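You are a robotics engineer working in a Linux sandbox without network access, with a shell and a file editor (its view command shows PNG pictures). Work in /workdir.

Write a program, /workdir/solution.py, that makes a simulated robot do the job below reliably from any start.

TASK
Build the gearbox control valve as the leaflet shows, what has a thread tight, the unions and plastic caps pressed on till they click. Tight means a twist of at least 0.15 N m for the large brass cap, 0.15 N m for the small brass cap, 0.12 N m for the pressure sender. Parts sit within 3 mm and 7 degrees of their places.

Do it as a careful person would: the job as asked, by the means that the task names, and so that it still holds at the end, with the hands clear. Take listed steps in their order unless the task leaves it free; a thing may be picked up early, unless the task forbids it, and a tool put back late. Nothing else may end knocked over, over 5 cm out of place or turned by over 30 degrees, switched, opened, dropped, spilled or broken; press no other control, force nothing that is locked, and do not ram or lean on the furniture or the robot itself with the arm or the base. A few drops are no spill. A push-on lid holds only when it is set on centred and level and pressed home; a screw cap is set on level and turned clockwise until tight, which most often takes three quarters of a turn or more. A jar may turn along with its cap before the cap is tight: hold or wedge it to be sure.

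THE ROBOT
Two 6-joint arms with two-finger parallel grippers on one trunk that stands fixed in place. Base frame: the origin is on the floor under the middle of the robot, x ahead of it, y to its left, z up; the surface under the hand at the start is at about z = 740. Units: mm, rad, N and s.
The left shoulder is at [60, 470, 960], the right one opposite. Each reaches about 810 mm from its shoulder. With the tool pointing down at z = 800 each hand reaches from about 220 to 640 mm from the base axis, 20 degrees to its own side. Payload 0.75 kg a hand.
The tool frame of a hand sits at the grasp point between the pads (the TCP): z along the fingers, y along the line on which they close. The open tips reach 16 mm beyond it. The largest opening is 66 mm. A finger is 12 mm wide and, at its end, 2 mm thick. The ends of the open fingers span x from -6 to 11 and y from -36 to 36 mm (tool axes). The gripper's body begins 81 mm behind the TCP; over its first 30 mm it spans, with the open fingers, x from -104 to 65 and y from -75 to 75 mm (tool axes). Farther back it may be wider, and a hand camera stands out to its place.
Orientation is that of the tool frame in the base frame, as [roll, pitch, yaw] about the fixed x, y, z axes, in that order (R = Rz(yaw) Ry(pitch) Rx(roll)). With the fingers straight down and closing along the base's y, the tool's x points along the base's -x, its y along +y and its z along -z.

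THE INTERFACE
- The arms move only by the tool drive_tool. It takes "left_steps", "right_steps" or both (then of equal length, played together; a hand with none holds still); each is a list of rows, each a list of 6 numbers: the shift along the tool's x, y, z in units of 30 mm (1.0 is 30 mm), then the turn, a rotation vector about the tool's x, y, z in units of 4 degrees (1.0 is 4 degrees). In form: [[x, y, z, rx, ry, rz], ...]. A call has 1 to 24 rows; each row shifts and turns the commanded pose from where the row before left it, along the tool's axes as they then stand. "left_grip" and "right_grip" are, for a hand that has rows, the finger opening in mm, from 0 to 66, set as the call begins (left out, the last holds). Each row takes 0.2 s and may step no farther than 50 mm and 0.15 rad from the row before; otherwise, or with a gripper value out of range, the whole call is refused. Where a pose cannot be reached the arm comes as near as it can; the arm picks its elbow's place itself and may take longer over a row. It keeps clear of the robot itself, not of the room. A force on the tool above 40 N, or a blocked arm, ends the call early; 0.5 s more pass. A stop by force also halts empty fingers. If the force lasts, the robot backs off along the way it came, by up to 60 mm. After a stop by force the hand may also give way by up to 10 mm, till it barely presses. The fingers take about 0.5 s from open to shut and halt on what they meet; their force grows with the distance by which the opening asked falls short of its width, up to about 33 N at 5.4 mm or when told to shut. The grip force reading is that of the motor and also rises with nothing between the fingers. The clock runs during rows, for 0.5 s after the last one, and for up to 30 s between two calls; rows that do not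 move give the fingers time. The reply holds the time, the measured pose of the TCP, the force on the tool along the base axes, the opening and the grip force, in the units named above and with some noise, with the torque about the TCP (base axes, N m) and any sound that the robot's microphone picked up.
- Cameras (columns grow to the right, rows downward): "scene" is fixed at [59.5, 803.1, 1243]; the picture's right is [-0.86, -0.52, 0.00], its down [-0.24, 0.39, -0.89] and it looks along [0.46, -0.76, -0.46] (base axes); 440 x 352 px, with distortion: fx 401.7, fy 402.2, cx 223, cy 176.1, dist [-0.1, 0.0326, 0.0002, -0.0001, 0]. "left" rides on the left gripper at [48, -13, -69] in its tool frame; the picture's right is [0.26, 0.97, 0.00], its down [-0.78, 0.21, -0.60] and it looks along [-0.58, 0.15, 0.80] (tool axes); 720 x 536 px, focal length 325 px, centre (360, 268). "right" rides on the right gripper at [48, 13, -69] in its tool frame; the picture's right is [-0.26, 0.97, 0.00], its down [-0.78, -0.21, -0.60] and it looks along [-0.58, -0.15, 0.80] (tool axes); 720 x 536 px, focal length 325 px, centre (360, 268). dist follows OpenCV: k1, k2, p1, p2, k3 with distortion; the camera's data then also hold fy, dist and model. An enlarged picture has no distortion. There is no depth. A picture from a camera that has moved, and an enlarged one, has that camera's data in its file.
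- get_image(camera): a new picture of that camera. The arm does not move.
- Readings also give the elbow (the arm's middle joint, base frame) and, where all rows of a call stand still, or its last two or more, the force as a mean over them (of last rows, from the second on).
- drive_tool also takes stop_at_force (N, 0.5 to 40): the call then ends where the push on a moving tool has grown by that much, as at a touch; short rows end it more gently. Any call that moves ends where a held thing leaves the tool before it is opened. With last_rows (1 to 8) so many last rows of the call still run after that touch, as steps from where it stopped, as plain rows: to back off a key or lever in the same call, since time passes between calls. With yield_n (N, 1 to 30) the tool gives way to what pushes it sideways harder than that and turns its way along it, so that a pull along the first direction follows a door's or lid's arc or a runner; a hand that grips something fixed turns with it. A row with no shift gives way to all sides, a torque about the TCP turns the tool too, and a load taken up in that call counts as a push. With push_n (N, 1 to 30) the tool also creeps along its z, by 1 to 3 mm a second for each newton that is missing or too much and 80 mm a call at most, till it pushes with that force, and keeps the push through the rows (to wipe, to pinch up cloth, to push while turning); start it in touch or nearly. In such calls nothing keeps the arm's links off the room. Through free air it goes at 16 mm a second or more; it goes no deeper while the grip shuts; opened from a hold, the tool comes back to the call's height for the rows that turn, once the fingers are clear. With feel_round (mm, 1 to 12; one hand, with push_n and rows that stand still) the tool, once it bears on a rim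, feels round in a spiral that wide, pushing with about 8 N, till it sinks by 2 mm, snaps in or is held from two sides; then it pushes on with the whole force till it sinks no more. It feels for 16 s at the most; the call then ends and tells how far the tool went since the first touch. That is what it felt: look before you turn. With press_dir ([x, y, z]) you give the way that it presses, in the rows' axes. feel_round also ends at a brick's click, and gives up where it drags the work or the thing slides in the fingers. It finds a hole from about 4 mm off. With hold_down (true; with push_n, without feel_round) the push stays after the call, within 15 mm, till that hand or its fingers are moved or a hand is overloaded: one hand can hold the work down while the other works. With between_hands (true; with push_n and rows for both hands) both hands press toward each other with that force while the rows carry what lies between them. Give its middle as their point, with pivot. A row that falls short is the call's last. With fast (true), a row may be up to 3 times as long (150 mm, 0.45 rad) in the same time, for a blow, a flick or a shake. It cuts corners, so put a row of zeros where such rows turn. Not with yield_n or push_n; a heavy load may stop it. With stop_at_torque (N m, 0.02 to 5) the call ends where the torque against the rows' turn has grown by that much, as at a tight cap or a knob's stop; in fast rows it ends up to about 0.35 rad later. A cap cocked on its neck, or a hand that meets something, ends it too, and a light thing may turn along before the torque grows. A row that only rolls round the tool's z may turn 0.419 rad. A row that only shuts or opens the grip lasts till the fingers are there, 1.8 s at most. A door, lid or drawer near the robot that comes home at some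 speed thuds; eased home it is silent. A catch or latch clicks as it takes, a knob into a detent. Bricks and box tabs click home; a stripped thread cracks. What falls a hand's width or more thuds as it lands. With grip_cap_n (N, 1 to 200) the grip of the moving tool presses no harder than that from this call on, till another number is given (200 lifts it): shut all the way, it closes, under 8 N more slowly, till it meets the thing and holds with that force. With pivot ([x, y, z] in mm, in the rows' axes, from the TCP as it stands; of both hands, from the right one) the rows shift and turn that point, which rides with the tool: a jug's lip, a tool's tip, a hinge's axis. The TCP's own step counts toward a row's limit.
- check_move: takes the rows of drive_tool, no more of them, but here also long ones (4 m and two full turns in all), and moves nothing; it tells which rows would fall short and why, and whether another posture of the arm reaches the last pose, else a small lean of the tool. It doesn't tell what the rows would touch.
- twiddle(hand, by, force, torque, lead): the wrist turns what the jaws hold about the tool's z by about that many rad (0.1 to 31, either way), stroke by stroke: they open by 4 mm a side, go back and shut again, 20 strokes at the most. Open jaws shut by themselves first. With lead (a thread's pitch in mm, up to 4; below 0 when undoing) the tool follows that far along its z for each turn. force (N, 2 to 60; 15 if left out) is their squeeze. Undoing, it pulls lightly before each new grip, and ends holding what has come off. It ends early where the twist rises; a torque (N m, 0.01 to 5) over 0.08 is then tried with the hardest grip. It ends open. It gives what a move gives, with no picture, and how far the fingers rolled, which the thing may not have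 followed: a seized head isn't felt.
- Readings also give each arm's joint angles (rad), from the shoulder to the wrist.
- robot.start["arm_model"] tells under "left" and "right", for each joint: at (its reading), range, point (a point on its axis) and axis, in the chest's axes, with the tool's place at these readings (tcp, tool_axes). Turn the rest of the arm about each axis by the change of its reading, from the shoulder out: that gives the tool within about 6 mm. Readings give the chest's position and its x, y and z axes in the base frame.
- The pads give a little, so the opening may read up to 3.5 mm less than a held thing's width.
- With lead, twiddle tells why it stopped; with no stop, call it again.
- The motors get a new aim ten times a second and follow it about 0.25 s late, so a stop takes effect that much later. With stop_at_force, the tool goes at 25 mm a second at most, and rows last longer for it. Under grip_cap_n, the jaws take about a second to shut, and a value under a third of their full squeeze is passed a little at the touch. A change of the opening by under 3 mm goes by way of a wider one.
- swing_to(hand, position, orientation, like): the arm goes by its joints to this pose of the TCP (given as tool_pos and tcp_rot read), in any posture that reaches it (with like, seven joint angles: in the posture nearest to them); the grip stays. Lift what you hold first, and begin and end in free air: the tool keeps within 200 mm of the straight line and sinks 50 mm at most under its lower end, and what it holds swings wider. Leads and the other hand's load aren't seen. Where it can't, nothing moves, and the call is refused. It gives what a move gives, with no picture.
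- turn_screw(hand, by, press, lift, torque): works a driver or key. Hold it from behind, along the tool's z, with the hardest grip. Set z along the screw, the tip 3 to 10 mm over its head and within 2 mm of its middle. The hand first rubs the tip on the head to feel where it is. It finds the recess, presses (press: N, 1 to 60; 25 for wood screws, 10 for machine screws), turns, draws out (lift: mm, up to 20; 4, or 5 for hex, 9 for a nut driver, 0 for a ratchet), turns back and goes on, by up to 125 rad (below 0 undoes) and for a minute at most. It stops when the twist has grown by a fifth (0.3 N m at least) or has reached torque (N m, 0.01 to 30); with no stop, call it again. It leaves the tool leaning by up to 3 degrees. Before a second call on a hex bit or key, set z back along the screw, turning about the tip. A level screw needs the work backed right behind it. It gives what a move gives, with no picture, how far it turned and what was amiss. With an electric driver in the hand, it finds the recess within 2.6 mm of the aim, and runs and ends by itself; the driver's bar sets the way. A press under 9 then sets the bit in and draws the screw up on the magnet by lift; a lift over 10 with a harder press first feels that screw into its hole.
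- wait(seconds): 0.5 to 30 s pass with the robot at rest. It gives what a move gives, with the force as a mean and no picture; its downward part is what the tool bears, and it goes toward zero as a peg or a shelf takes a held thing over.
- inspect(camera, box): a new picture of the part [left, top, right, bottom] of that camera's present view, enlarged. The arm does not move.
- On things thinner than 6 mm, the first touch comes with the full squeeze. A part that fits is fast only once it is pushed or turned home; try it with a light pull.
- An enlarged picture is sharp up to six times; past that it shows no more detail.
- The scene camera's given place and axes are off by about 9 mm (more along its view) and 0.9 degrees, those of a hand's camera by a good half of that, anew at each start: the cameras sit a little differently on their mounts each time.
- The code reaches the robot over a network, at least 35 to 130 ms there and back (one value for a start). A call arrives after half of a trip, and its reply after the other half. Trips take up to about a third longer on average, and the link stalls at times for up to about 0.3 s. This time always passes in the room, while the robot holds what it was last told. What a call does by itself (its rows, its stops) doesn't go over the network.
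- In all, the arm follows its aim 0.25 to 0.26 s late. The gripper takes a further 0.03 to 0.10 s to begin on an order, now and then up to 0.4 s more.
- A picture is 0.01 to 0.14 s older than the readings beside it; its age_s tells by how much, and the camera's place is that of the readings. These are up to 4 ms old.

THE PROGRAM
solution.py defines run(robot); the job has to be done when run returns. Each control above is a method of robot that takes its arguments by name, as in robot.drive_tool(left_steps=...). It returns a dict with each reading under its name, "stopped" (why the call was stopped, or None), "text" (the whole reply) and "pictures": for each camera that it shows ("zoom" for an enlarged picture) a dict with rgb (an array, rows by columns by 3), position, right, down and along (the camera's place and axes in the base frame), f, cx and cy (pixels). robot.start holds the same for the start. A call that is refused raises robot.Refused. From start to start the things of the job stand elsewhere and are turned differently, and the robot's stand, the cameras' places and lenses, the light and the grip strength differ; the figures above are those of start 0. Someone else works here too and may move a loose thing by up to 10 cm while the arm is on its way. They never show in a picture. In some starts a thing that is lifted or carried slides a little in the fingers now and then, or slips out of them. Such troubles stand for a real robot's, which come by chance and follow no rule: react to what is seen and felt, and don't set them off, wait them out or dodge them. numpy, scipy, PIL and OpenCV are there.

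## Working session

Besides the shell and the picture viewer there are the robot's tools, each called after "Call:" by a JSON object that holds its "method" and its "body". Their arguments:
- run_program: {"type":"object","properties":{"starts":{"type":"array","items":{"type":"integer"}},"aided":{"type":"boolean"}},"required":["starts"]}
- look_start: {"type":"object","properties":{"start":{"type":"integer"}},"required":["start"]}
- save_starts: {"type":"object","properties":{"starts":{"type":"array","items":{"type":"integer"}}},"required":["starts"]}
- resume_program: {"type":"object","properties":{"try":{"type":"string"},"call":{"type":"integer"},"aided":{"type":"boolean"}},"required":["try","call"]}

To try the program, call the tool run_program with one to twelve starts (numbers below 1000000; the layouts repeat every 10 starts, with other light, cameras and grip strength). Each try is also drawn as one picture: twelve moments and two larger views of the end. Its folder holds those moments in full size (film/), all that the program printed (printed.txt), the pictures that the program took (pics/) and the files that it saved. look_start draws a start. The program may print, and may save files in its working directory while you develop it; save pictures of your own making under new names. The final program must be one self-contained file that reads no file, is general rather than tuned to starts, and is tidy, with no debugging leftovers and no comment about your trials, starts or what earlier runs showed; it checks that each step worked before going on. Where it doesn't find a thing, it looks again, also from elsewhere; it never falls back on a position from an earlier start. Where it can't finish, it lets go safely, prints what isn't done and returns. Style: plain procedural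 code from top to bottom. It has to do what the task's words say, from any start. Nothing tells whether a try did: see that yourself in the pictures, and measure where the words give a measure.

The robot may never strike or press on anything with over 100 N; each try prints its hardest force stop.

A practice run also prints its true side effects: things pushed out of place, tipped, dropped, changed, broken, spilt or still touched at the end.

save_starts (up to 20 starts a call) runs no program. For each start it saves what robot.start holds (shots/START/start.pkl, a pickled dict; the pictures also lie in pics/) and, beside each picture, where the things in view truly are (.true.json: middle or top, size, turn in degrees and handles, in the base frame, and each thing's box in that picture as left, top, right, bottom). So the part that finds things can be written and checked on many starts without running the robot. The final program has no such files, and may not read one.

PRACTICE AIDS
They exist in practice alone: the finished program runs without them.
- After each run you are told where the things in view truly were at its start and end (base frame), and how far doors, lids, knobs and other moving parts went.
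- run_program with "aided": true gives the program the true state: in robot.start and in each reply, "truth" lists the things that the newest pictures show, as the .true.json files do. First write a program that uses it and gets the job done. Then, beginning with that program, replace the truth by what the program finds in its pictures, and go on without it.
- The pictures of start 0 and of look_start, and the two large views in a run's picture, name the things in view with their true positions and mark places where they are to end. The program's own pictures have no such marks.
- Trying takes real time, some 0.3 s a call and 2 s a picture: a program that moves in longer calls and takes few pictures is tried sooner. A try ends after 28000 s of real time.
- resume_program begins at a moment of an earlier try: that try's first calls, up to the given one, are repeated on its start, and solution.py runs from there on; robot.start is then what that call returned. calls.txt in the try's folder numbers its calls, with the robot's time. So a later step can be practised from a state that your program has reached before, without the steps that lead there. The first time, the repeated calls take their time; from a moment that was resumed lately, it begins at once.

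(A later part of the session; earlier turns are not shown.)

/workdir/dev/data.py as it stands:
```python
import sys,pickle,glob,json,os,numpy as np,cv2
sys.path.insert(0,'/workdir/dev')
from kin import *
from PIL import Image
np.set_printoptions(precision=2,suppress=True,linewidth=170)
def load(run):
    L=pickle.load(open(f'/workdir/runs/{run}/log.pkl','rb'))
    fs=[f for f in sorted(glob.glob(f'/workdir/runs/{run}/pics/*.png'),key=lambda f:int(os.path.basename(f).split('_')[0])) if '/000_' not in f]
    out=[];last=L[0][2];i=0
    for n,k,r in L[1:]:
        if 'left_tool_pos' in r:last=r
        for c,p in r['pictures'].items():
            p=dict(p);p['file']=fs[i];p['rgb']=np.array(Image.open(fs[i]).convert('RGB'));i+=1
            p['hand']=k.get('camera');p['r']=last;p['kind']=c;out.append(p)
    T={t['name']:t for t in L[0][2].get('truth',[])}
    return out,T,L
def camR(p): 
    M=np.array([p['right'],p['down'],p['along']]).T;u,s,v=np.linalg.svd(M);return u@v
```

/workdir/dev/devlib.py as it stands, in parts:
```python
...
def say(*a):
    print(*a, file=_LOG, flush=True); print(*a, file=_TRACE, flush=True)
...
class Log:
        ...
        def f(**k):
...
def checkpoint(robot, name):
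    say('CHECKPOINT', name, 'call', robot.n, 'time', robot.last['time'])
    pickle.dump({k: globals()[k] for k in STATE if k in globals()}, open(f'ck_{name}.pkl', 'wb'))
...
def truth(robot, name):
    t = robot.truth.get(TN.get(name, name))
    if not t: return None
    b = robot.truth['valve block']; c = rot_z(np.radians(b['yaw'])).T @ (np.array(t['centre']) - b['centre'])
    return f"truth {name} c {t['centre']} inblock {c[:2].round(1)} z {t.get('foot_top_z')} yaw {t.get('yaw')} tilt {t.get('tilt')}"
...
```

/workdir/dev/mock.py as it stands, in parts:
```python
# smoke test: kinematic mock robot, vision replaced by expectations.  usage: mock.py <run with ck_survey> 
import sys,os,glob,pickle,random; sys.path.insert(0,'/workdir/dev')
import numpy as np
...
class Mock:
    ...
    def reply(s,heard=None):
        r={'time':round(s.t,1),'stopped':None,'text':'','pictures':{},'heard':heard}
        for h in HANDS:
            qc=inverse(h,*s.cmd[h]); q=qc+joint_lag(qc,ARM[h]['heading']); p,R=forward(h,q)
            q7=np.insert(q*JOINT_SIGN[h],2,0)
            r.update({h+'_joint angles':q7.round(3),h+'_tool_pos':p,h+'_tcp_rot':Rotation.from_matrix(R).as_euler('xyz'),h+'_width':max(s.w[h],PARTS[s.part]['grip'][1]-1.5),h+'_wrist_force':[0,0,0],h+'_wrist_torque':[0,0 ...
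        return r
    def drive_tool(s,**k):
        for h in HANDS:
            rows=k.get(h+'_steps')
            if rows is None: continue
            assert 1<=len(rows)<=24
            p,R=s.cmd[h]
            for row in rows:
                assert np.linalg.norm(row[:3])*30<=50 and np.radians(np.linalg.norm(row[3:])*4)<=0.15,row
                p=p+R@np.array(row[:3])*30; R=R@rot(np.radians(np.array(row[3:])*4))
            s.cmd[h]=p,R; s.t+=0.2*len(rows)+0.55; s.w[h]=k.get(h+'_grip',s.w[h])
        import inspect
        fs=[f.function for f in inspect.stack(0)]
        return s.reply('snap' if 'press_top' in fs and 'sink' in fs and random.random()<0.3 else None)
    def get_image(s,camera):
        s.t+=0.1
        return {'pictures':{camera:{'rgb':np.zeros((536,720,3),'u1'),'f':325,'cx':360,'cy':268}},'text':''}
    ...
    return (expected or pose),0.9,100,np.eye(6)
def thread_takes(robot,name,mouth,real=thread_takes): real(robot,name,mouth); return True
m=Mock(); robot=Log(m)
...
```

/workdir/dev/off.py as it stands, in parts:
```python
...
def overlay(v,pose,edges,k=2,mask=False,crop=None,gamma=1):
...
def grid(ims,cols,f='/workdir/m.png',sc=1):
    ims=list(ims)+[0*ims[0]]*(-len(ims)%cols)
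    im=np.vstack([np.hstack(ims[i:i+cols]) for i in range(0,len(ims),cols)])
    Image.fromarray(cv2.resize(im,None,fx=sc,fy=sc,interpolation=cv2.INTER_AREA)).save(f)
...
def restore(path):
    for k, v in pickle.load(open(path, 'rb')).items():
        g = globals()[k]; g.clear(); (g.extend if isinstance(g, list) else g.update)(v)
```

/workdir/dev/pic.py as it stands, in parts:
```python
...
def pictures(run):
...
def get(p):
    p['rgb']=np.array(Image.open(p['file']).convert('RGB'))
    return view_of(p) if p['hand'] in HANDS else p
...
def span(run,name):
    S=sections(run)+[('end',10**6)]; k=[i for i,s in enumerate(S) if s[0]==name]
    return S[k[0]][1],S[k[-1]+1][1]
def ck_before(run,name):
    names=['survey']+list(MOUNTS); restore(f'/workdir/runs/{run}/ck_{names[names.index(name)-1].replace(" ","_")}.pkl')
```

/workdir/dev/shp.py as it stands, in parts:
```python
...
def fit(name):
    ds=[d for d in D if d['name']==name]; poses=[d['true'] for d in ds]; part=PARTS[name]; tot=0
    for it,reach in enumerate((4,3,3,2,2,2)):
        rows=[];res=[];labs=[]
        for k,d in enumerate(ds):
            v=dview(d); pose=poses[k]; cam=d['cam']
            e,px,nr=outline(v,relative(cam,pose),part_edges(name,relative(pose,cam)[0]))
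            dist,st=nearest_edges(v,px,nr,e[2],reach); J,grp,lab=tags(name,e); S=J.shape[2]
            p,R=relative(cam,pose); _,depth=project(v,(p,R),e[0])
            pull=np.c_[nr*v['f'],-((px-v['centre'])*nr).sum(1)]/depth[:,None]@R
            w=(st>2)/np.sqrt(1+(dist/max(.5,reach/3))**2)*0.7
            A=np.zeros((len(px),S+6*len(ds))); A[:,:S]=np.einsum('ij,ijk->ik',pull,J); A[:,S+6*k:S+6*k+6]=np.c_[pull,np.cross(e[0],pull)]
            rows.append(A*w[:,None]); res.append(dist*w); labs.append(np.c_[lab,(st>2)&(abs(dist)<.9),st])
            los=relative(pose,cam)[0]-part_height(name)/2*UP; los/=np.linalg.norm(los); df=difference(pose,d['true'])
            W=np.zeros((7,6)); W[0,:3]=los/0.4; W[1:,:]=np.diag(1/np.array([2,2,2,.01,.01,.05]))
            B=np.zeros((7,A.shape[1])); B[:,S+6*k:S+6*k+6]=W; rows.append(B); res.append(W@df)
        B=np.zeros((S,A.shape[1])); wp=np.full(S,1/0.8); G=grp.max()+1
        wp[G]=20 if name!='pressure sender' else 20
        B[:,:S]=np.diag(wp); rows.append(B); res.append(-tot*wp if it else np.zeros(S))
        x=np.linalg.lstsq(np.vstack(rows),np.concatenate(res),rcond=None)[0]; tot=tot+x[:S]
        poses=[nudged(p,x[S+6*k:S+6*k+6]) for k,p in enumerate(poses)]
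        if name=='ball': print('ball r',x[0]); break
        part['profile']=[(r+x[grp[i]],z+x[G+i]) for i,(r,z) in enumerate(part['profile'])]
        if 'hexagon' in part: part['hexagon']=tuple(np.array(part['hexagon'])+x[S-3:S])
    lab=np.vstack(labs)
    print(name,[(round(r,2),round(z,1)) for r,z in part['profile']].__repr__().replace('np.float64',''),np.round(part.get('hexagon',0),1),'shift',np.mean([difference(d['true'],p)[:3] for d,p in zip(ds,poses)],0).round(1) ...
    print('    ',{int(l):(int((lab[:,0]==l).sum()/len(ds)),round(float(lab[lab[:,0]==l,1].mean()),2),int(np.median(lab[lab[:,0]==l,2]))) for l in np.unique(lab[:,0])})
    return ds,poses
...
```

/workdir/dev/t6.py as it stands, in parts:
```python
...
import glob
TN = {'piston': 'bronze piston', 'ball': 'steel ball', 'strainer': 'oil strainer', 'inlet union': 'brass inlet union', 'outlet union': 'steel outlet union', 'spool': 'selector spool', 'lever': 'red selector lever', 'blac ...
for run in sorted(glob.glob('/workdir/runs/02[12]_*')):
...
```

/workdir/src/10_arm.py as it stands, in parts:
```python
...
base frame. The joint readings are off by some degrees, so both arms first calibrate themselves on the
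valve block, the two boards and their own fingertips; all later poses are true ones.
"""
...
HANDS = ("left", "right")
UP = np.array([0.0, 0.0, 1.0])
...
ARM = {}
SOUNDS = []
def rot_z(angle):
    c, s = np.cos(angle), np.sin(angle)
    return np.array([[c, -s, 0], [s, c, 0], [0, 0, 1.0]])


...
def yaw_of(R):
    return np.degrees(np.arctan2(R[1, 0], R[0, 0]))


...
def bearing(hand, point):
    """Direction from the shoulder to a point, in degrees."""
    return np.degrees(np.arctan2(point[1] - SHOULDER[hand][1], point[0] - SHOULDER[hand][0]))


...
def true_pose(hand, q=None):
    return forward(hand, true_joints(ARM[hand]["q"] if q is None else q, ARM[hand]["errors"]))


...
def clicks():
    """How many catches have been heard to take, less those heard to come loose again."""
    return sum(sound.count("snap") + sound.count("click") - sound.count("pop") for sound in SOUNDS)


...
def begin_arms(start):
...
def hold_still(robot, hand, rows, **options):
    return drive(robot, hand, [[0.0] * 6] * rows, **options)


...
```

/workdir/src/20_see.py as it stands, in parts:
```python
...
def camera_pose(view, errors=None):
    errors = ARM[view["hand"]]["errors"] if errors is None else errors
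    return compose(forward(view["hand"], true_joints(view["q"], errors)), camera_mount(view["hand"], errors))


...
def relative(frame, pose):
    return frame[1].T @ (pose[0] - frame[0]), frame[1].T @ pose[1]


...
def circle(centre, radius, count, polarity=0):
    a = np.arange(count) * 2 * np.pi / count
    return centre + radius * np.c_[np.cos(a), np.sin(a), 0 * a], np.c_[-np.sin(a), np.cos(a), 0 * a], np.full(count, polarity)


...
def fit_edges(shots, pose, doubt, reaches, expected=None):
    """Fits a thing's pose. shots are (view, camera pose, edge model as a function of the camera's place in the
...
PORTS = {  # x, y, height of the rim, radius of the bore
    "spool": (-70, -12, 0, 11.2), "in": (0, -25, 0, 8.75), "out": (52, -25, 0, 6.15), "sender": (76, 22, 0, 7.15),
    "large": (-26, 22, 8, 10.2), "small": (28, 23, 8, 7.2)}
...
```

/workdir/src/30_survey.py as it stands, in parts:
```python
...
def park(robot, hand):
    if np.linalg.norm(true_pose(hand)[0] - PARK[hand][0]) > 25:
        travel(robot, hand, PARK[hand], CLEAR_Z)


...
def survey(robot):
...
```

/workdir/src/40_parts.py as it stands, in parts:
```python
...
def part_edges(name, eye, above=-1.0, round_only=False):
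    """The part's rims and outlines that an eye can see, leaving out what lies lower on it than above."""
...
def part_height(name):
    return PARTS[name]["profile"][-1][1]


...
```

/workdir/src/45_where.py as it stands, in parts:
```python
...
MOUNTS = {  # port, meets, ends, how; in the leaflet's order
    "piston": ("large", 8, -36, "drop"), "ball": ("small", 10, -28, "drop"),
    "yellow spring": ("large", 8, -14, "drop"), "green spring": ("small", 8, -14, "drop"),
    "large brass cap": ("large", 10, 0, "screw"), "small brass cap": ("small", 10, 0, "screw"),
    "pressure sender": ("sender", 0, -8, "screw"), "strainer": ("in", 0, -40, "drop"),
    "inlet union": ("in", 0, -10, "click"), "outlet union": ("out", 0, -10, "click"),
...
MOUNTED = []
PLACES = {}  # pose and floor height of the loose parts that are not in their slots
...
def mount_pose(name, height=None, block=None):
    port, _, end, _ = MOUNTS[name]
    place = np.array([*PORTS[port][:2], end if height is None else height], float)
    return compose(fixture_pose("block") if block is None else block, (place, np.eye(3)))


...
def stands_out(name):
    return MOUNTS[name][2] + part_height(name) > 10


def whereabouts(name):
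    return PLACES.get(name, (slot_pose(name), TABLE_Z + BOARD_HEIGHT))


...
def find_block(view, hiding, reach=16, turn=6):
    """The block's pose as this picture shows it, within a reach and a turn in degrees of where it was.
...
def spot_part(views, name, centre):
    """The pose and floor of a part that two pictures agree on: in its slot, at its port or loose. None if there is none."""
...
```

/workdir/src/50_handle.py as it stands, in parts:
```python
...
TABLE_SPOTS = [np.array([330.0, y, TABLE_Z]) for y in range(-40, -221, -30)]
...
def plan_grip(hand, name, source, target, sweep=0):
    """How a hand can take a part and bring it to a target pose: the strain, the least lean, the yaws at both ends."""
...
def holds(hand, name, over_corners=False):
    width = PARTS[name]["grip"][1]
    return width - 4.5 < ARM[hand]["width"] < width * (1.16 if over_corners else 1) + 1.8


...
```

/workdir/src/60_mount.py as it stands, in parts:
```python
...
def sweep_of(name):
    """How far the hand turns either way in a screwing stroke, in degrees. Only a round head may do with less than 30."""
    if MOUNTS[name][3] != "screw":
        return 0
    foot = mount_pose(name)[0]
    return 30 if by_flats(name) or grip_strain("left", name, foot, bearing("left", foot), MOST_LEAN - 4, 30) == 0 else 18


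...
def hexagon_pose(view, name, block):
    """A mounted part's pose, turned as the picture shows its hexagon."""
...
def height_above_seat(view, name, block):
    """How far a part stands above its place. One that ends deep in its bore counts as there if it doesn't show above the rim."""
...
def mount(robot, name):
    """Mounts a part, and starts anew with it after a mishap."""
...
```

```bash
cd /workdir && sed -i "s/^STATE = .*/STATE = ('ARM', 'FIXTURES', 'SIGHTINGS', 'PLACES', 'MOUNTED', 'SOUNDS', 'LOST')/" dev/devlib.py && cat > dev/e14.py <<'EOF'
def main(robot):
    begin_arms(robot.start); survey(robot); checkpoint(robot, 'survey')
    for name in MOUNTS:
        robot.part = name
        say('==', name, robot.n, robot.last['time'], 'cpu', round(_time.process_time()), 'wall', round(_time.time() - T0))
        try:
            mount(robot, name)
        except Trouble as e:
            say('GAVE UP', e); print('GAVE UP', e); break
        robot.get_image(camera='scene'); say('  done', truth(robot, name))
        checkpoint(robot, name.replace(' ', '_'))
    for hand in HANDS:
        hold_still(robot, hand, 3, grip=ARM[hand]["width"] + 12)
        park(robot, hand)
    say('END', MOUNTED, clicks(), SOUNDS, robot.last['time'], 'cpu', round(_time.process_time()), 'wall', round(_time.time() - T0))
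T0 = _time.time()
EOF
python3 - <<'EOF'
s=open('/workdir/dev/mock.py').read()
s=s.replace("def thread_takes(robot,name,mouth,real=thread_takes): real(robot,name,mouth); return True","def thread_takes(robot,name,real=thread_takes): real(robot,name); return True\ndef height_above_seat(view,name,block,real=height_above_seat):\n    try: real(view,name,block)\n    except Trouble: pass\n    return 0.0")
s=s.replace("0.05+0.4*(random.random()<0.01)","0.05+0.4*(random.random()<0.3)*(inspect.stack(0)[3].function=='follow' or 1)*(sum(f.function in ('shut_and_turn',) for f in inspect.stack(0))==0)")
s=s.replace("import sys,os,glob,pickle,random;","import sys,os,glob,pickle,random,inspect;")
s=s.replace("        import inspect\n","")
open('/workdir/dev/mock.py','w').write(s)
EOF
time python3 dev/mock.py 021_start17 2>&1 | tail -30 | cut -c1-600
```

```text
piston 28 26; ball 54 48; yellow spring 87 80; green spring 120 111; large brass cap 331 226; small brass cap 551 343; pressure sender 811 494; strainer 843 523; inlet union 918 589; outlet union 1005 667; yellow dust cap 1077 730; blue dust cap 1148 792; spool 1184 826; lever 1216 856; black cap 1254 894; 
real	1m18.017s
user	1m24.089s
sys	0m2.143s
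```

```bash
cd /workdir/dev && cat > t9.py <<'EOF'
from pic import *
import off,time
real=off.crowding
for run in [os.path.basename(f) for f in sorted(glob.glob('/workdir/runs/022_*'))]:
    restore(f'/workdir/runs/{run}/ck_survey.pkl'); MOUNTED.clear(); PLACES.clear(); out=[]
    for name in MOUNTS:
        sweep=sweep_of(name); target=mount_pose(name,max(MOUNTS[name][2],-10)); src,floor=whereabouts(name)
        res=[]
        for c in (real,lambda *a:0):
            off.crowding=c
            if src[0][1]<0 or plan_grip('left',name,src,target,sweep)[0]>0.15:
                hand,plans="right" if src[0][1]<0 else "left",[]
                for foot in TABLE_SPOTS:
                    spot = foot, rot_z(np.radians(bearing("left", foot) - 90 * (name == "lever")))
                    first, second = plan_grip(hand, name, src, spot), plan_grip("left", name, spot, target, sweep)
                    plans.append((first[0] + second[0], second[1] + first[1] / 10, first, spot,second))
                b=min(plans,key=lambda p:p[:2]); res.append((hand[0],int(b[3][0][1]),round(b[0],2),b[2][1],round(b[2][2]),b[4][1],round(b[4][2]),round(b[4][3])))
            else:
                p=plan_grip('left',name,src,target,sweep); res.append((round(p[0],2),p[1],round(p[2]),round(p[3])))
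        if res[0]!=res[1] or (res[0][0] if len(res[0])==4 else res[0][2])>0: out.append((name,res))
        MOUNTED.append(name)
    print(run); [print('   ',o) for o in out]
EOF
time python3 t9.py | sed 's/np.float64//g' | cut -c1-200
```

```text
022_start20
022_start21
022_start22
022_start23
022_start24
022_start25
022_start26
022_start27
    ('pressure sender', [('r', -40, (0.15), 8, 19, 40, -92, -45), ('r', -40, (0.15), 8, 19, 40, -92, -45)])
022_start28
022_start29
real	4m43.237s
user	4m38.964s
sys	0m0.127s
```

```bash
cd /workdir && for s in 21 22 24 25 28 29; do echo "--- $s"; grep -n -A3 "^TROUBLE" runs/022_start$s/dev.txt | cut -c1-220 | head -12; done
```

```text
--- 21
81:TROUBLE the hand was stopped while screwing: stopped in row 1 (left hand): the held thing left the tool; the commanded pose is now the measured one truth large brass cap c [560.0, 135.0, 808.0] inblock [-26.1  22.6] z
82-  done truth large brass cap c [560.0, 135.0, 808.0] inblock [-26.1  22.6] z [795.0, 820.0] yaw -30.0 tilt 0
83-CHECKPOINT large_brass_cap call 294 time 495.6
84-== small brass cap 294 495.6 cpu 46 wall 894
--
133:TROUBLE the pressure sender does not get tight truth pressure sender c [511.0, 45.0, 806.0] inblock [75.5 22. ] z [787.0, 824.0] yaw -46.0 tilt 0 [31.6, 32.5]
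134-  done truth pressure sender c [511.0, 45.0, 806.0] inblock [75.5 22. ] z [787.0, 824.0] yaw -46.0 tilt 0
135-CHECKPOINT pressure_sender call 698 time 1121.0
136-== strainer 698 1121.0 cpu 58 wall 2076
--
201:TROUBLE the right arm was stopped: stopped in row 10 (right hand): the held thing left the tool; the commanded pose is now the measured one truth outlet union c [487.0, -131.0, 775.0] inblock [242.2  83.5] z [758.0, 
202-  now truth outlet union c [487.0, -131.0, 775.0] inblock [242.2  83.5] z [758.0, 792.0] yaw -97.0 tilt 0
--- 22
133:TROUBLE the hand was stopped while screwing: stopped in row 1 (left hand): the held thing left the tool; the commanded pose is now the measured one truth pressure sender c [484.0, 39.0, 806.0] inblock [76.  21.3] z [
134-  done truth pressure sender c [484.0, 39.0, 806.0] inblock [76.  21.3] z [787.0, 824.0] yaw -45.0 tilt 0
135-CHECKPOINT pressure_sender call 610 time 989.2
136-== strainer 610 989.2 cpu 64 wall 1906
--
212:TROUBLE the yellow dust cap is not where it was truth yellow dust cap c [410.0, -8.0, 749.0] inblock [158.6  -8.1] z [740.0, 758.0] yaw -86.0 tilt 0 [40.1, 34.6]
213-  now truth yellow dust cap c [410.0, -8.0, 749.0] inblock [158.6  -8.1] z [740.0, 758.0] yaw -86.0 tilt 0
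214-== yellow dust cap 828 1256.1 cpu 76 wall 2331
215-  left plan 0 8 -54 -39 0
--
279:TROUBLE the block is not where it was truth lever c [533.0, 187.0, 843.0] inblock [-70.8 -31.2] z [837.0, 850.0] yaw -128.0 tilt 1 [27.1, 30.5]
280-  in hand [ 0.01 -0.01  0.05  0.   -0.06  0.01] 0.86 134 slid [-0.01  0.06 -0.01  0.18 -0.02 -0.01] 0.87 135
--- 24
75:TROUBLE the left arm was stopped: stopped in row 8 (left hand): the held thing left the tool; the commanded pose is now the measured one truth large brass cap c [318.0, -43.0, 752.0] inblock [ 163.9 -236.1] z [740.0, 
76-  now truth large brass cap c [318.0, -43.0, 752.0] inblock [ 163.9 -236.1] z [740.0, 765.0] yaw -85.0 tilt 0
77-== large brass cap 225 338.2 cpu 47 wall 631
78-  left plan 0 18 -85 -32 30
--
149:TROUBLE the block is not where it was truth pressure sender c [581.0, 27.0, 806.0] inblock [76.7 21.4] z [787.0, 824.0] yaw -14.0 tilt 0 [31.9, 31.6]
150-  done truth pressure sender c [581.0, 27.0, 806.0] inblock [76.7 21.4] z [787.0, 824.0] yaw -14.0 tilt 0
151-CHECKPOINT pressure_sender call 650 time 1075.9
152-== strainer 650 1075.9 cpu 64 wall 1959
--
275:TROUBLE the blue dust cap does not click truth blue dust cap c [536.0, 55.0, 814.0] inblock [ 51.9 -25.4] z [805.0, 823.0] yaw -47.0 tilt 0 [0.3, 30.6]
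276-  done truth blue dust cap c [536.0, 55.0, 814.0] inblock [ 51.9 -25.4] z [805.0, 823.0] yaw -47.0 tilt 0
--- 25
87:TROUBLE the small brass cap is not where it was truth small brass cap c [548.0, -78.0, 770.0] inblock [197.6  14.9] z [758.0, 783.0] yaw -79.0 tilt 0 [44.0, 44.0]
88-  now truth small brass cap c [548.0, -78.0, 770.0] inblock [197.6  14.9] z [758.0, 783.0] yaw -79.0 tilt 0
89-== small brass cap 308 516.7 cpu 50 wall 928
90-  right plan [330. -40. 740.] 16 41 58
--
126:TROUBLE the pressure sender is not where it was truth pressure sender c [576.0, -214.0, 768.0] inblock [336.2  17.9] z [750.0, 787.0] yaw -91.0 tilt 0 [37.1, 37.7]
127-  now truth pressure sender c [576.0, -214.0, 768.0] inblock [336.2  17.9] z [750.0, 787.0] yaw -91.0 tilt 0
128-== pressure sender 485 811.7 cpu 59 wall 1396
129-  right plan [330. -40. 740.] 8 26 58
--
150:TROUBLE the block is not where it was truth pressure sender c [535.0, 43.0, 806.0] inblock [76.  22.1] z [787.0, 824.0] yaw -41.0 tilt 0 [32.2, 32.3]
151-  done truth pressure sender c [535.0, 43.0, 806.0] inblock [76.  22.1] z [787.0, 824.0] yaw -41.0 tilt 0
--- 28
188:TROUBLE the pressure sender does not get tight truth pressure sender c [587.0, 10.0, 806.0] inblock [76.  22.3] z [787.0, 824.0] yaw -11.0 tilt 0 [31.8, 32.2]
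189-  done truth pressure sender c [587.0, 10.0, 806.0] inblock [76.  22.3] z [787.0, 824.0] yaw -11.0 tilt 0
190-CHECKPOINT pressure_sender call 934 time 1326.2
191-== strainer 934 1326.2 cpu 75 wall 2385
--
243:TROUBLE the left arm was stopped: stopped in row 8 (left hand): the held thing left the tool; the commanded pose is now the measured one truth outlet union c [302.0, -33.0, 750.0] inblock [ 177.3 -247.5] z [739.0, 76
244-  now truth outlet union c [302.0, -33.0, 750.0] inblock [ 177.3 -247.5] z [739.0, 761.0] yaw -89.0 tilt 90
245-  done truth outlet union c [302.0, -33.0, 750.0] inblock [ 177.3 -247.5] z [739.0, 761.0] yaw -89.0 tilt 90
246-CHECKPOINT outlet_union call 1093 time 1522.3
--
298:TROUBLE the blue dust cap does not click truth blue dust cap c [547.0, 42.0, 804.0] inblock [ 53.  -23.5] z [795.0, 813.0] yaw -49.0 tilt 0 [0.0, 29.6]
299-  done truth blue dust cap c [547.0, 42.0, 804.0] inblock [ 53.  -23.5] z [795.0, 813.0] yaw -49.0 tilt 0
--- 29
220:TROUBLE the pressure sender does not get tight truth pressure sender c [577.0, 60.0, 806.0] inblock [54.7 -0.5] z [789.0, 823.0] yaw 73.0 tilt 90 [32.2, 31.2]
221-  done truth pressure sender c [577.0, 60.0, 806.0] inblock [54.7 -0.5] z [789.0, 823.0] yaw 73.0 tilt 90
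222-CHECKPOINT pressure_sender call 860 time 1303.7
223-== strainer 860 1303.7 cpu 79 wall 2146
--
310:TROUBLE the yellow dust cap does not click truth yellow dust cap c [544.0, 110.0, 813.0] inblock [ -0.2 -24.3] z [804.0, 822.0] yaw -52.0 tilt 0 [0.0, 34.7]
311-  done truth yellow dust cap c [544.0, 110.0, 813.0] inblock [ -0.2 -24.3] z [804.0, 822.0] yaw -52.0 tilt 0
312-CHECKPOINT yellow_dust_cap call 1146 time 1650.9
313-== blue dust cap 1146 1650.9 cpu 92 wall 2624
--
360:TROUBLE the block is not where it was truth lever c [523.0, 172.0, 844.0] inblock [-64.9 -34.2] z [838.0, 851.0] yaw -80.0 tilt 1 [27.2, 30.5]
361-  in hand [-0.04 -0.03  0.09  0.03  0.01  0.11] 0.87 136 slid [-0.09  0.09 -0.    0.28  0.1   0.1 ] 0.86 135
```

```bash
cd /workdir/dev && cat > t10.py <<'EOF'
from pic import *
import off,time,re
TN = {'piston': 'bronze piston', 'ball': 'steel ball', 'strainer': 'oil strainer', 'inlet union': 'brass inlet union', 'outlet union': 'steel outlet union', 'spool': 'selector spool', 'lever': 'red selector lever', 'black cap': 'black lever cap'}
cases=[('21','outlet union'),('22','yellow dust cap'),('24','large brass cap'),('25','small brass cap'),('28','outlet union')]
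ims=[]
for s,name in cases:
    run='022_start'+s; P,L=pictures(run); a,b=span(run,name); ck_before(run,name)
    l=[p for p in P if a<p['call']<=b]
    ks=[p['kind'] for p in l]
    i=[k for k in range(len(l)-3) if ks[k:k+4]==['scene','left','right','scene']][0]
    ps=l[i+4:i+6]; views=[get(p) for p in ps]; t=ps[-1]['truth'][TN.get(name,name)]
    print(s,name,[p['kind'] for p in ps],t['centre'],t['tilt'],t['yaw'])
    centre=np.array(t['centre'],float)+[40,-50,0]
    t0=time.time(); f=spot_part(views,name,centre); print('   time',round(time.time()-t0,1))
    if f:
        pose,floor=f; print('   found centre',pose[0]+pose[1][:,2]*part_height(name)/2,floor,pose[1][:,2])
        for v in views: ims.append(overlay(v,relative(camera_pose(v),pose),part_edges(name,relative(pose,camera_pose(v))[0]),k=2,crop=300,gamma=.7)[::-1,::-1])
grid(ims,4)
EOF
python3 t10.py | sed 's/np.float64//g' | cut -c1-260
```

```text
21 outlet union ['right', 'right'] [487.0, -131.0, 775.0] 0 -97.0
  search [([482.0, -135.0, 759.0], np.False_, 0.84, 309), ([482.0, -135.0, 759.0], np.False_, 0.84, 309), ([458.0, -90.0, 768.0], np.True_, 0.53, 59), ([612.0, -129.0, 769.0], np.True_, 0.47, 80)]
   time 66.0
   found centre [ 482.12 -135.09  775.87] 758.0 [-0. -0.  1.]
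22 yellow dust cap ['right', 'right'] [410.0, -8.0, 749.0] 0 -86.0
  search [([406.0, -9.0, 741.0], np.False_, 0.85, 196), ([406.0, -9.0, 741.0], np.False_, 0.85, 196), ([490.0, 38.0, 807.0], np.True_, 0.74, 34), ([498.0, 56.0, 806.0], np.True_, 0.93, 13)]
   time 48.2
   found centre [405.59  -9.1  749.68] 740.0 [-0.  0.  1.]
24 large brass cap ['right', 'right'] [318.0, -43.0, 752.0] 0 -85.0
  search [([323.0, -41.0, 741.0], np.False_, 0.68, 450), ([323.0, -41.0, 741.0], np.False_, 0.68, 450), ([323.0, -41.0, 741.0], np.False_, 0.68, 448), ([323.0, -41.0, 741.0], np.False_, 0.68, 448)]
   time 92.8
   found centre [322.72 -40.67 753.15] 740.0 [0. 0. 1.]
25 small brass cap ['right', 'right'] [548.0, -78.0, 770.0] 0 -79.0
  search [([544.0, -76.0, 759.0], np.False_, 0.78, 456), ([544.0, -76.0, 759.0], np.False_, 0.78, 456), ([544.0, -77.0, 760.0], np.False_, 0.68, 401), ([544.0, -76.0, 760.0], np.False_, 0.63, 365)]
   time 98.6
   found centre [544.21 -76.02 771.9 ] 758.0 [ 0. -0.  1.]
28 outlet union ['right', 'right'] [302.0, -33.0, 750.0] 90 -89.0
  search [([319.0, -35.0, 751.0], np.True_, 0.66, 254), ([319.0, -33.0, 751.0], np.True_, 0.57, 221), ([463.0, -202.0, 768.0], np.True_, 0.81, 13), ([477.0, -92.0, 767.0], np.True_, 0.75, 15)]
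   time 62.8
   found centre [301.54 -34.82 750.92] 740.0 [-1.   -0.02 -0.03]
```

View /workdir/m.png

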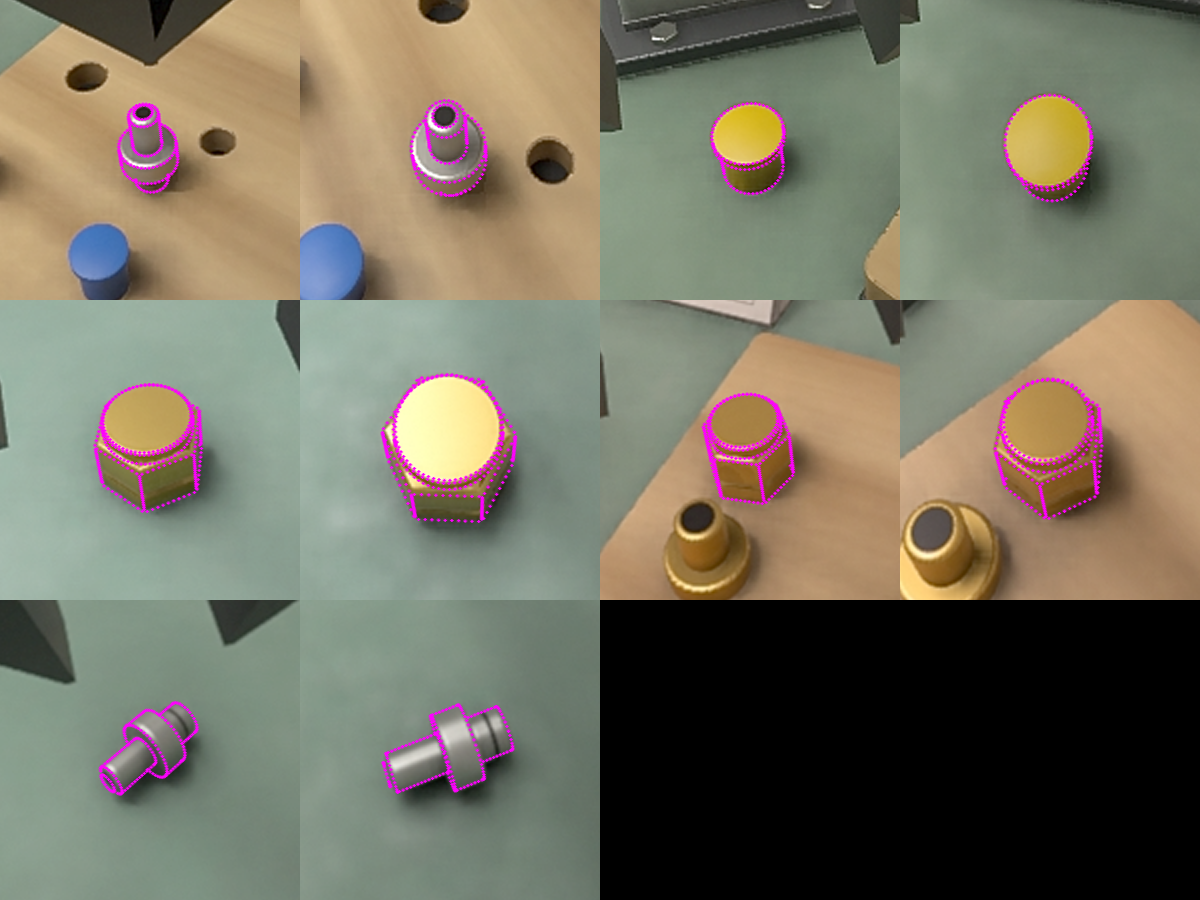

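```bash
cd /workdir/dev && cat > t11.py <<'EOF'
from pic import *
import off,time,re
TN = {'piston': 'bronze piston', 'ball': 'steel ball', 'strainer': 'oil strainer', 'inlet union': 'brass inlet union', 'outlet union': 'steel outlet union', 'spool': 'selector spool', 'lever': 'red selector lever', 'black cap': 'black lever cap'}
log=[]
off.say=lambda *a:log.append(a)
runs=[os.path.basename(f) for f in sorted(glob.glob('/workdir/runs/022_*'))]
PP={r:pictures(r) for r in runs}
for name in MOUNTS:
    out=[]
    for run in runs:
        P,L=PP[run]; a,b=span(run,name); ck_before(run,name)
        l=[p for p in P if a<p['call']<=b and p['kind']=='left']
        for p in l:
            t=p['truth'].get(TN.get(name,name)); blk=p['truth']['valve block']
            c=rot_z(np.radians(blk['yaw'])).T@(np.array(t['centre'])-blk['centre'])
            if np.linalg.norm(c[:2]-PORTS[MOUNTS[name][0]][:2])>(4 if name!='lever' else 35): continue
            v=get(p)
            if holds('left',name) or ARM['left']['width']<3 and False: continue
            tool=true_pose('left')
            if np.linalg.norm(tool[0][:2]-mount_pose(name)[0][:2])>30: continue
            try:
                block=find_block(v,[(name,mount_pose(name))] if stands_out(name) else []); bs=log[-1]
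                h=height_above_seat(v,name,block)
                out.append(f"{run[-2:]}:{h:.1f}/{t['foot_top_z'][0]-795-MOUNTS[name][2]:.0f}({log[-1][2]:.2f},b{bs[2]:.2f})")
                if name=='pressure sender':
                    hp=hexagon_pose(v,name,block); out[-1]+=f" yaw {yaw_of(hp[1])%60:.0f}/{t['yaw']%60:.0f}"
            except Trouble as x: out.append(f"{run[-2:]}:{x}")
    print(name,' '.join(out))
EOF
time python3 t11.py | cut -c1-900
```

```text
piston 20:27.2/0(0.46,b0.92) 21:27.2/0(0.49,b0.95) 22:27.2/0(0.48,b0.91) 23:0.0/0(0.45,b0.94) 24:0.0/0(0.45,b0.96) 25:27.2/0(0.51,b0.94) 26:28.2/0(0.46,b0.96) 27:0.0/0(0.37,b0.95) 28:0.0/0(0.37,b0.97) 29:28.7/0(0.47,b0.92)
ball 20:28.0/-2(0.75,b0.89) 21:28.5/-1(0.65,b0.92) 22:28.0/0(0.66,b0.91) 23:28.5/-5(0.70,b0.90) 24:29.0/0(0.54,b0.95) 25:28.5/-4(0.78,b0.89) 26:30.5/-2(0.58,b0.91) 27:0.0/0(0.38,b0.97) 28:0.0/-3(0.42,b0.95) 29:28.0/-3(0.46,b0.90)
yellow spring 20:-0.5/0(0.63,b0.96) 21:0.5/0(0.66,b0.92) 22:0.0/0(0.64,b0.94) 23:0.5/0(0.62,b0.94) 24:0.5/0(0.59,b0.94) 25:1.0/0(0.62,b0.91) 26:0.5/0(0.60,b0.94) 27:0.0/0(0.53,b0.99) 28:0.5/0(0.60,b0.98) 29:-0.5/0(0.54,b0.96)
green spring 20:2.0/0(0.51,b0.95) 21:2.0/0(0.58,b0.95) 22:1.0/0(0.44,b0.97) 23:2.0/0(0.53,b0.96) 24:1.0/0(0.46,b0.97) 25:1.5/0(0.34,b0.99) 26:1.5/0(0.51,b0.91) 27:1.5/-1(0.50,b0.99) 28:0.5/0(0.30,b1.00) 29:0.0/0(0.50,b0.95)
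large brass cap 20:1.5/0(0.49,b0.97) 21:0.5/0(0.41,b0.96) 22:1.5/0(0.38,b0.90) 23:0.5/0(0.47,b0.91) 24:1.5/0(0.61,b0.98) 25:0.5/0(0.45,b0.92) 26:0.5/0(0.41,b0.96) 27:1.5/0(0.54,b0.99) 28:1.0/0(0.44,b1.00) 29:0.5/0(0.48,b0.93)
small brass cap 20:1.0/0(0.48,b0.77) 21:1.0/0(0.42,b0.78) 22:1.0/0(0.37,b0.75) 23:1.0/0(0.40,b0.77) 24:1.0/0(0.55,b0.75) 25:-0.5/0(0.36,b0.81) 26:1.0/0(0.38,b0.81) 27:1.0/0(0.51,b0.75) 28:0.5/0(0.50,b0.77) 29:1.0/0(0.39,b0.79)
pressure sender 20:2.0/0(0.56,b0.67) yaw 10/10 20:2.5/0(0.56,b0.72) yaw 12/10 21:1.5/0(0.45,b0.74) yaw 16/14 22:1.0/0(0.40,b0.66) yaw 18/15 23:0.5/0(0.46,b0.71) yaw 19/17 24:1.0/0(0.43,b0.82) yaw 45/46 24:1.0/0(0.43,b0.79) yaw 48/46 25:2.0/0(0.46,b0.64) yaw 21/19 25:1.5/0(0.48,b0.64) yaw 20/19 26:1.0/0(0.39,b0.77) yaw 24/26 27:2.0/0(0.42,b0.77) yaw 43/44 27:2.0/0(0.41,b0.80) yaw 42/44 28:1.5/0(0.38,b0.75) yaw 50/49
strainer 20:0.0/0(0.20,b0.83) 21:0.0/0(0.20,b0.82) 22:0.0/0(0.24,b0.83) 23:0.0/0(0.23,b0.80) 24:0.0/0(0.25,b0.80) 25:0.0/0(0.27,b0.75) 26:0.0/0(0.17,b0.68) 27:0.0/0(0.18,b0.83) 28:0.0/0(0.15,b0.88) 29:0.0/0(0.25,b0.70)
inlet union 20:2.0/1(0.64,b0.79) 21:2.0/1(0.67,b0.84) 22:2.0/1(0.63,b0.83) 23:2.0/1(0.65,b0.78) 24:2.5/1(0.67,b0.82) 25:1.5/1(0.66,b0.78) 26:1.5/1(0.63,b0.77) 27:2.5/1(0.59,b0.77) 28:2.5/1(0.60,b0.84) 29:2.5/1(0.59,b0.71)
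outlet union 20:1.5/1(0.53,b0.75) 22:1.5/1(0.53,b0.82) 23:2.0/1(0.50,b0.71) 24:1.5/1(0.50,b0.76) 25:1.0/1(0.48,b0.74) 26:1.5/1(0.41,b0.72) 27:2.0/1(0.43,b0.63) 29:2.0/1(0.48,b0.66)
yellow dust cap 20:3.0/1(0.62,b0.80) 21:3.0/1(0.66,b0.83) 22:3.0/1(0.66,b0.78) 23:3.5/3(0.65,b0.74) 23:1.0/0(0.60,b0.79) 24:2.5/1(0.67,b0.84) 25:2.5/1(0.66,b0.80) 26:2.5/1(0.60,b0.76) 27:2.5/1(0.57,b0.79) 28:3.0/1(0.63,b0.78) 29:2.5/1(0.63,b0.70) 29:1.5/0(0.62,b0.75)
blue dust cap 20:2.5/1(0.64,b0.72) 20:1.0/0(0.63,b0.80) 21:the blue dust cap is not seen at its port 21:the blue dust cap is not seen at its port 22:2.0/1(0.63,b0.86) 23:3.0/3(0.65,b0.69) 24:1.0/1(0.66,b0.78) 24:2.0/1(0.55,b0.76) 25:1.0/1(0.63,b0.75) 25:0.0/0(0.57,b0.75) 26:1.5/1(0.63,b0.73) 27:1.5/1(0.57,b0.73) 28:the blue dust cap is not seen at its port 28:8.5/-9(0.20,b0.77) 29:1.5/1(0.61,b0.63)
spool 20:0.0/0(0.34,b0.72) 21:1.0/0(0.41,b0.81) 22:1.0/0(0.42,b0.78) 23:1.0/0(0.38,b0.85) 24:-1.0/0(0.38,b0.74) 25:1.0/0(0.41,b0.85) 26:0.5/0(0.39,b0.69) 27:0.5/0(0.41,b0.73) 28:1.5/0(0.41,b0.67) 29:0.5/0(0.33,b0.82)
lever 26:-0.5/0(0.50,b0.78) 28:-0.5/0(0.47,b0.69) 29:0.5/0(0.54,b0.73)
black cap 23:1.0/1(0.61,b0.85) 24:0.5/1(0.65,b0.80) 25:1.0/1(0.60,b0.84) 26:1.5/1(0.58,b0.69) 27:1.5/1(0.61,b0.72) 28:1.5/1(0.59,b0.62) 29:1.0/1(0.56,b0.72)
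real	1m1.598s
user	1m23.296s
sys	0m1.993s
```

```bash
cd /workdir/dev && cat > t12.py <<'EOF'
from pic import *
import off,time,re
TN = {'piston': 'bronze piston', 'ball': 'steel ball', 'strainer': 'oil strainer'}
off.say=lambda *a:0
runs=[os.path.basename(f) for f in sorted(glob.glob('/workdir/runs/022_*'))][:8]
PP={r:pictures(r) for r in runs}; ims=[]
for name in TN:
    for run in runs:
        P,L=PP[run]; a,b=span(run,name); ck_before(run,name)
        p=[p for p in P if a<p['call']<=b and p['kind']=='left'][-1]
        v=get(p); block=find_block(v,[])
        x,y,z,r=PORTS[MOUNTS[name][0]]
        e=circle(np.array([x,y,z]),r,8)
        ims.append(overlay(v,relative(camera_pose(v),block),e,k=2,crop=170,gamma=.7)[::-1,::-1])
grid(ims,8)
EOF
python3 t12.py
```

```text
(no output)
```

View /workdir/m.png

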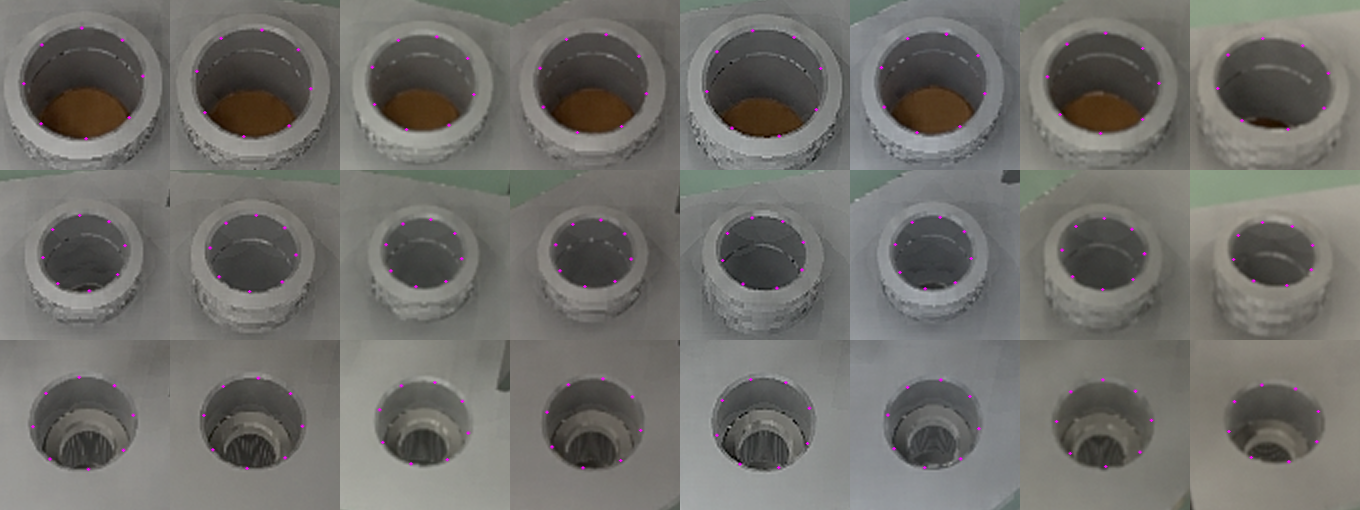

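```bash
cd /workdir/dev && cat > t12.py <<'EOF'
from pic import *
import off,time,re
off.say=lambda *a:0
runs=[os.path.basename(f) for f in sorted(glob.glob('/workdir/runs/022_*'))]
PP={r:pictures(r) for r in runs}; ims=[]
for name in ('piston','ball','strainer','yellow spring','green spring','inlet union','spool'):
    out=[]
    for run in runs:
        P,L=PP[run]; a,b=span(run,name); ck_before(run,name)
        p=[p for p in P if a<p['call']<=b and p['kind']=='left'][-1]
        v=get(p); block=find_block(v,[(name,mount_pose(name))] if stands_out(name) else [])
        x,y,z,r=PORTS[MOUNTS[name][0]]
        e=circle(np.array([x,y,z]),r,40,1)
        sh=fit_edges([(v,camera_pose(v),lambda eye:e)],block,[.3,.3,.3,1e-3,1e-3,1e-3],(2,2))[1]
        out.append(f'{sh:.2f}')
    print(name,out)
EOF
python3 t12.py
```

```text
piston ['0.88', '0.97', '0.80', '0.88', '0.95', '0.88', '0.93', '0.75', '0.93', '0.85']
ball ['0.60', '0.78', '0.75', '0.65', '0.90', '0.75', '0.72', '0.85', '0.93', '0.65']
strainer ['0.75', '0.90', '0.82', '0.75', '0.80', '0.85', '0.80', '0.75', '0.93', '0.90']
yellow spring ['0.50', '0.45', '0.47', '0.40', '0.53', '0.53', '0.57', '0.40', '0.45', '0.42']
green spring ['0.50', '0.53', '0.53', '0.53', '0.45', '0.42', '0.60', '0.45', '0.60', '0.45']
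inlet union ['0.17', '0.15', '0.20', '0.20', '0.17', '0.10', '0.20', '0.00', '0.00', '0.10']
spool ['0.00', '0.00', '0.23', '0.25', '0.00', '0.25', '0.20', '0.17', '0.20', '0.17']
```

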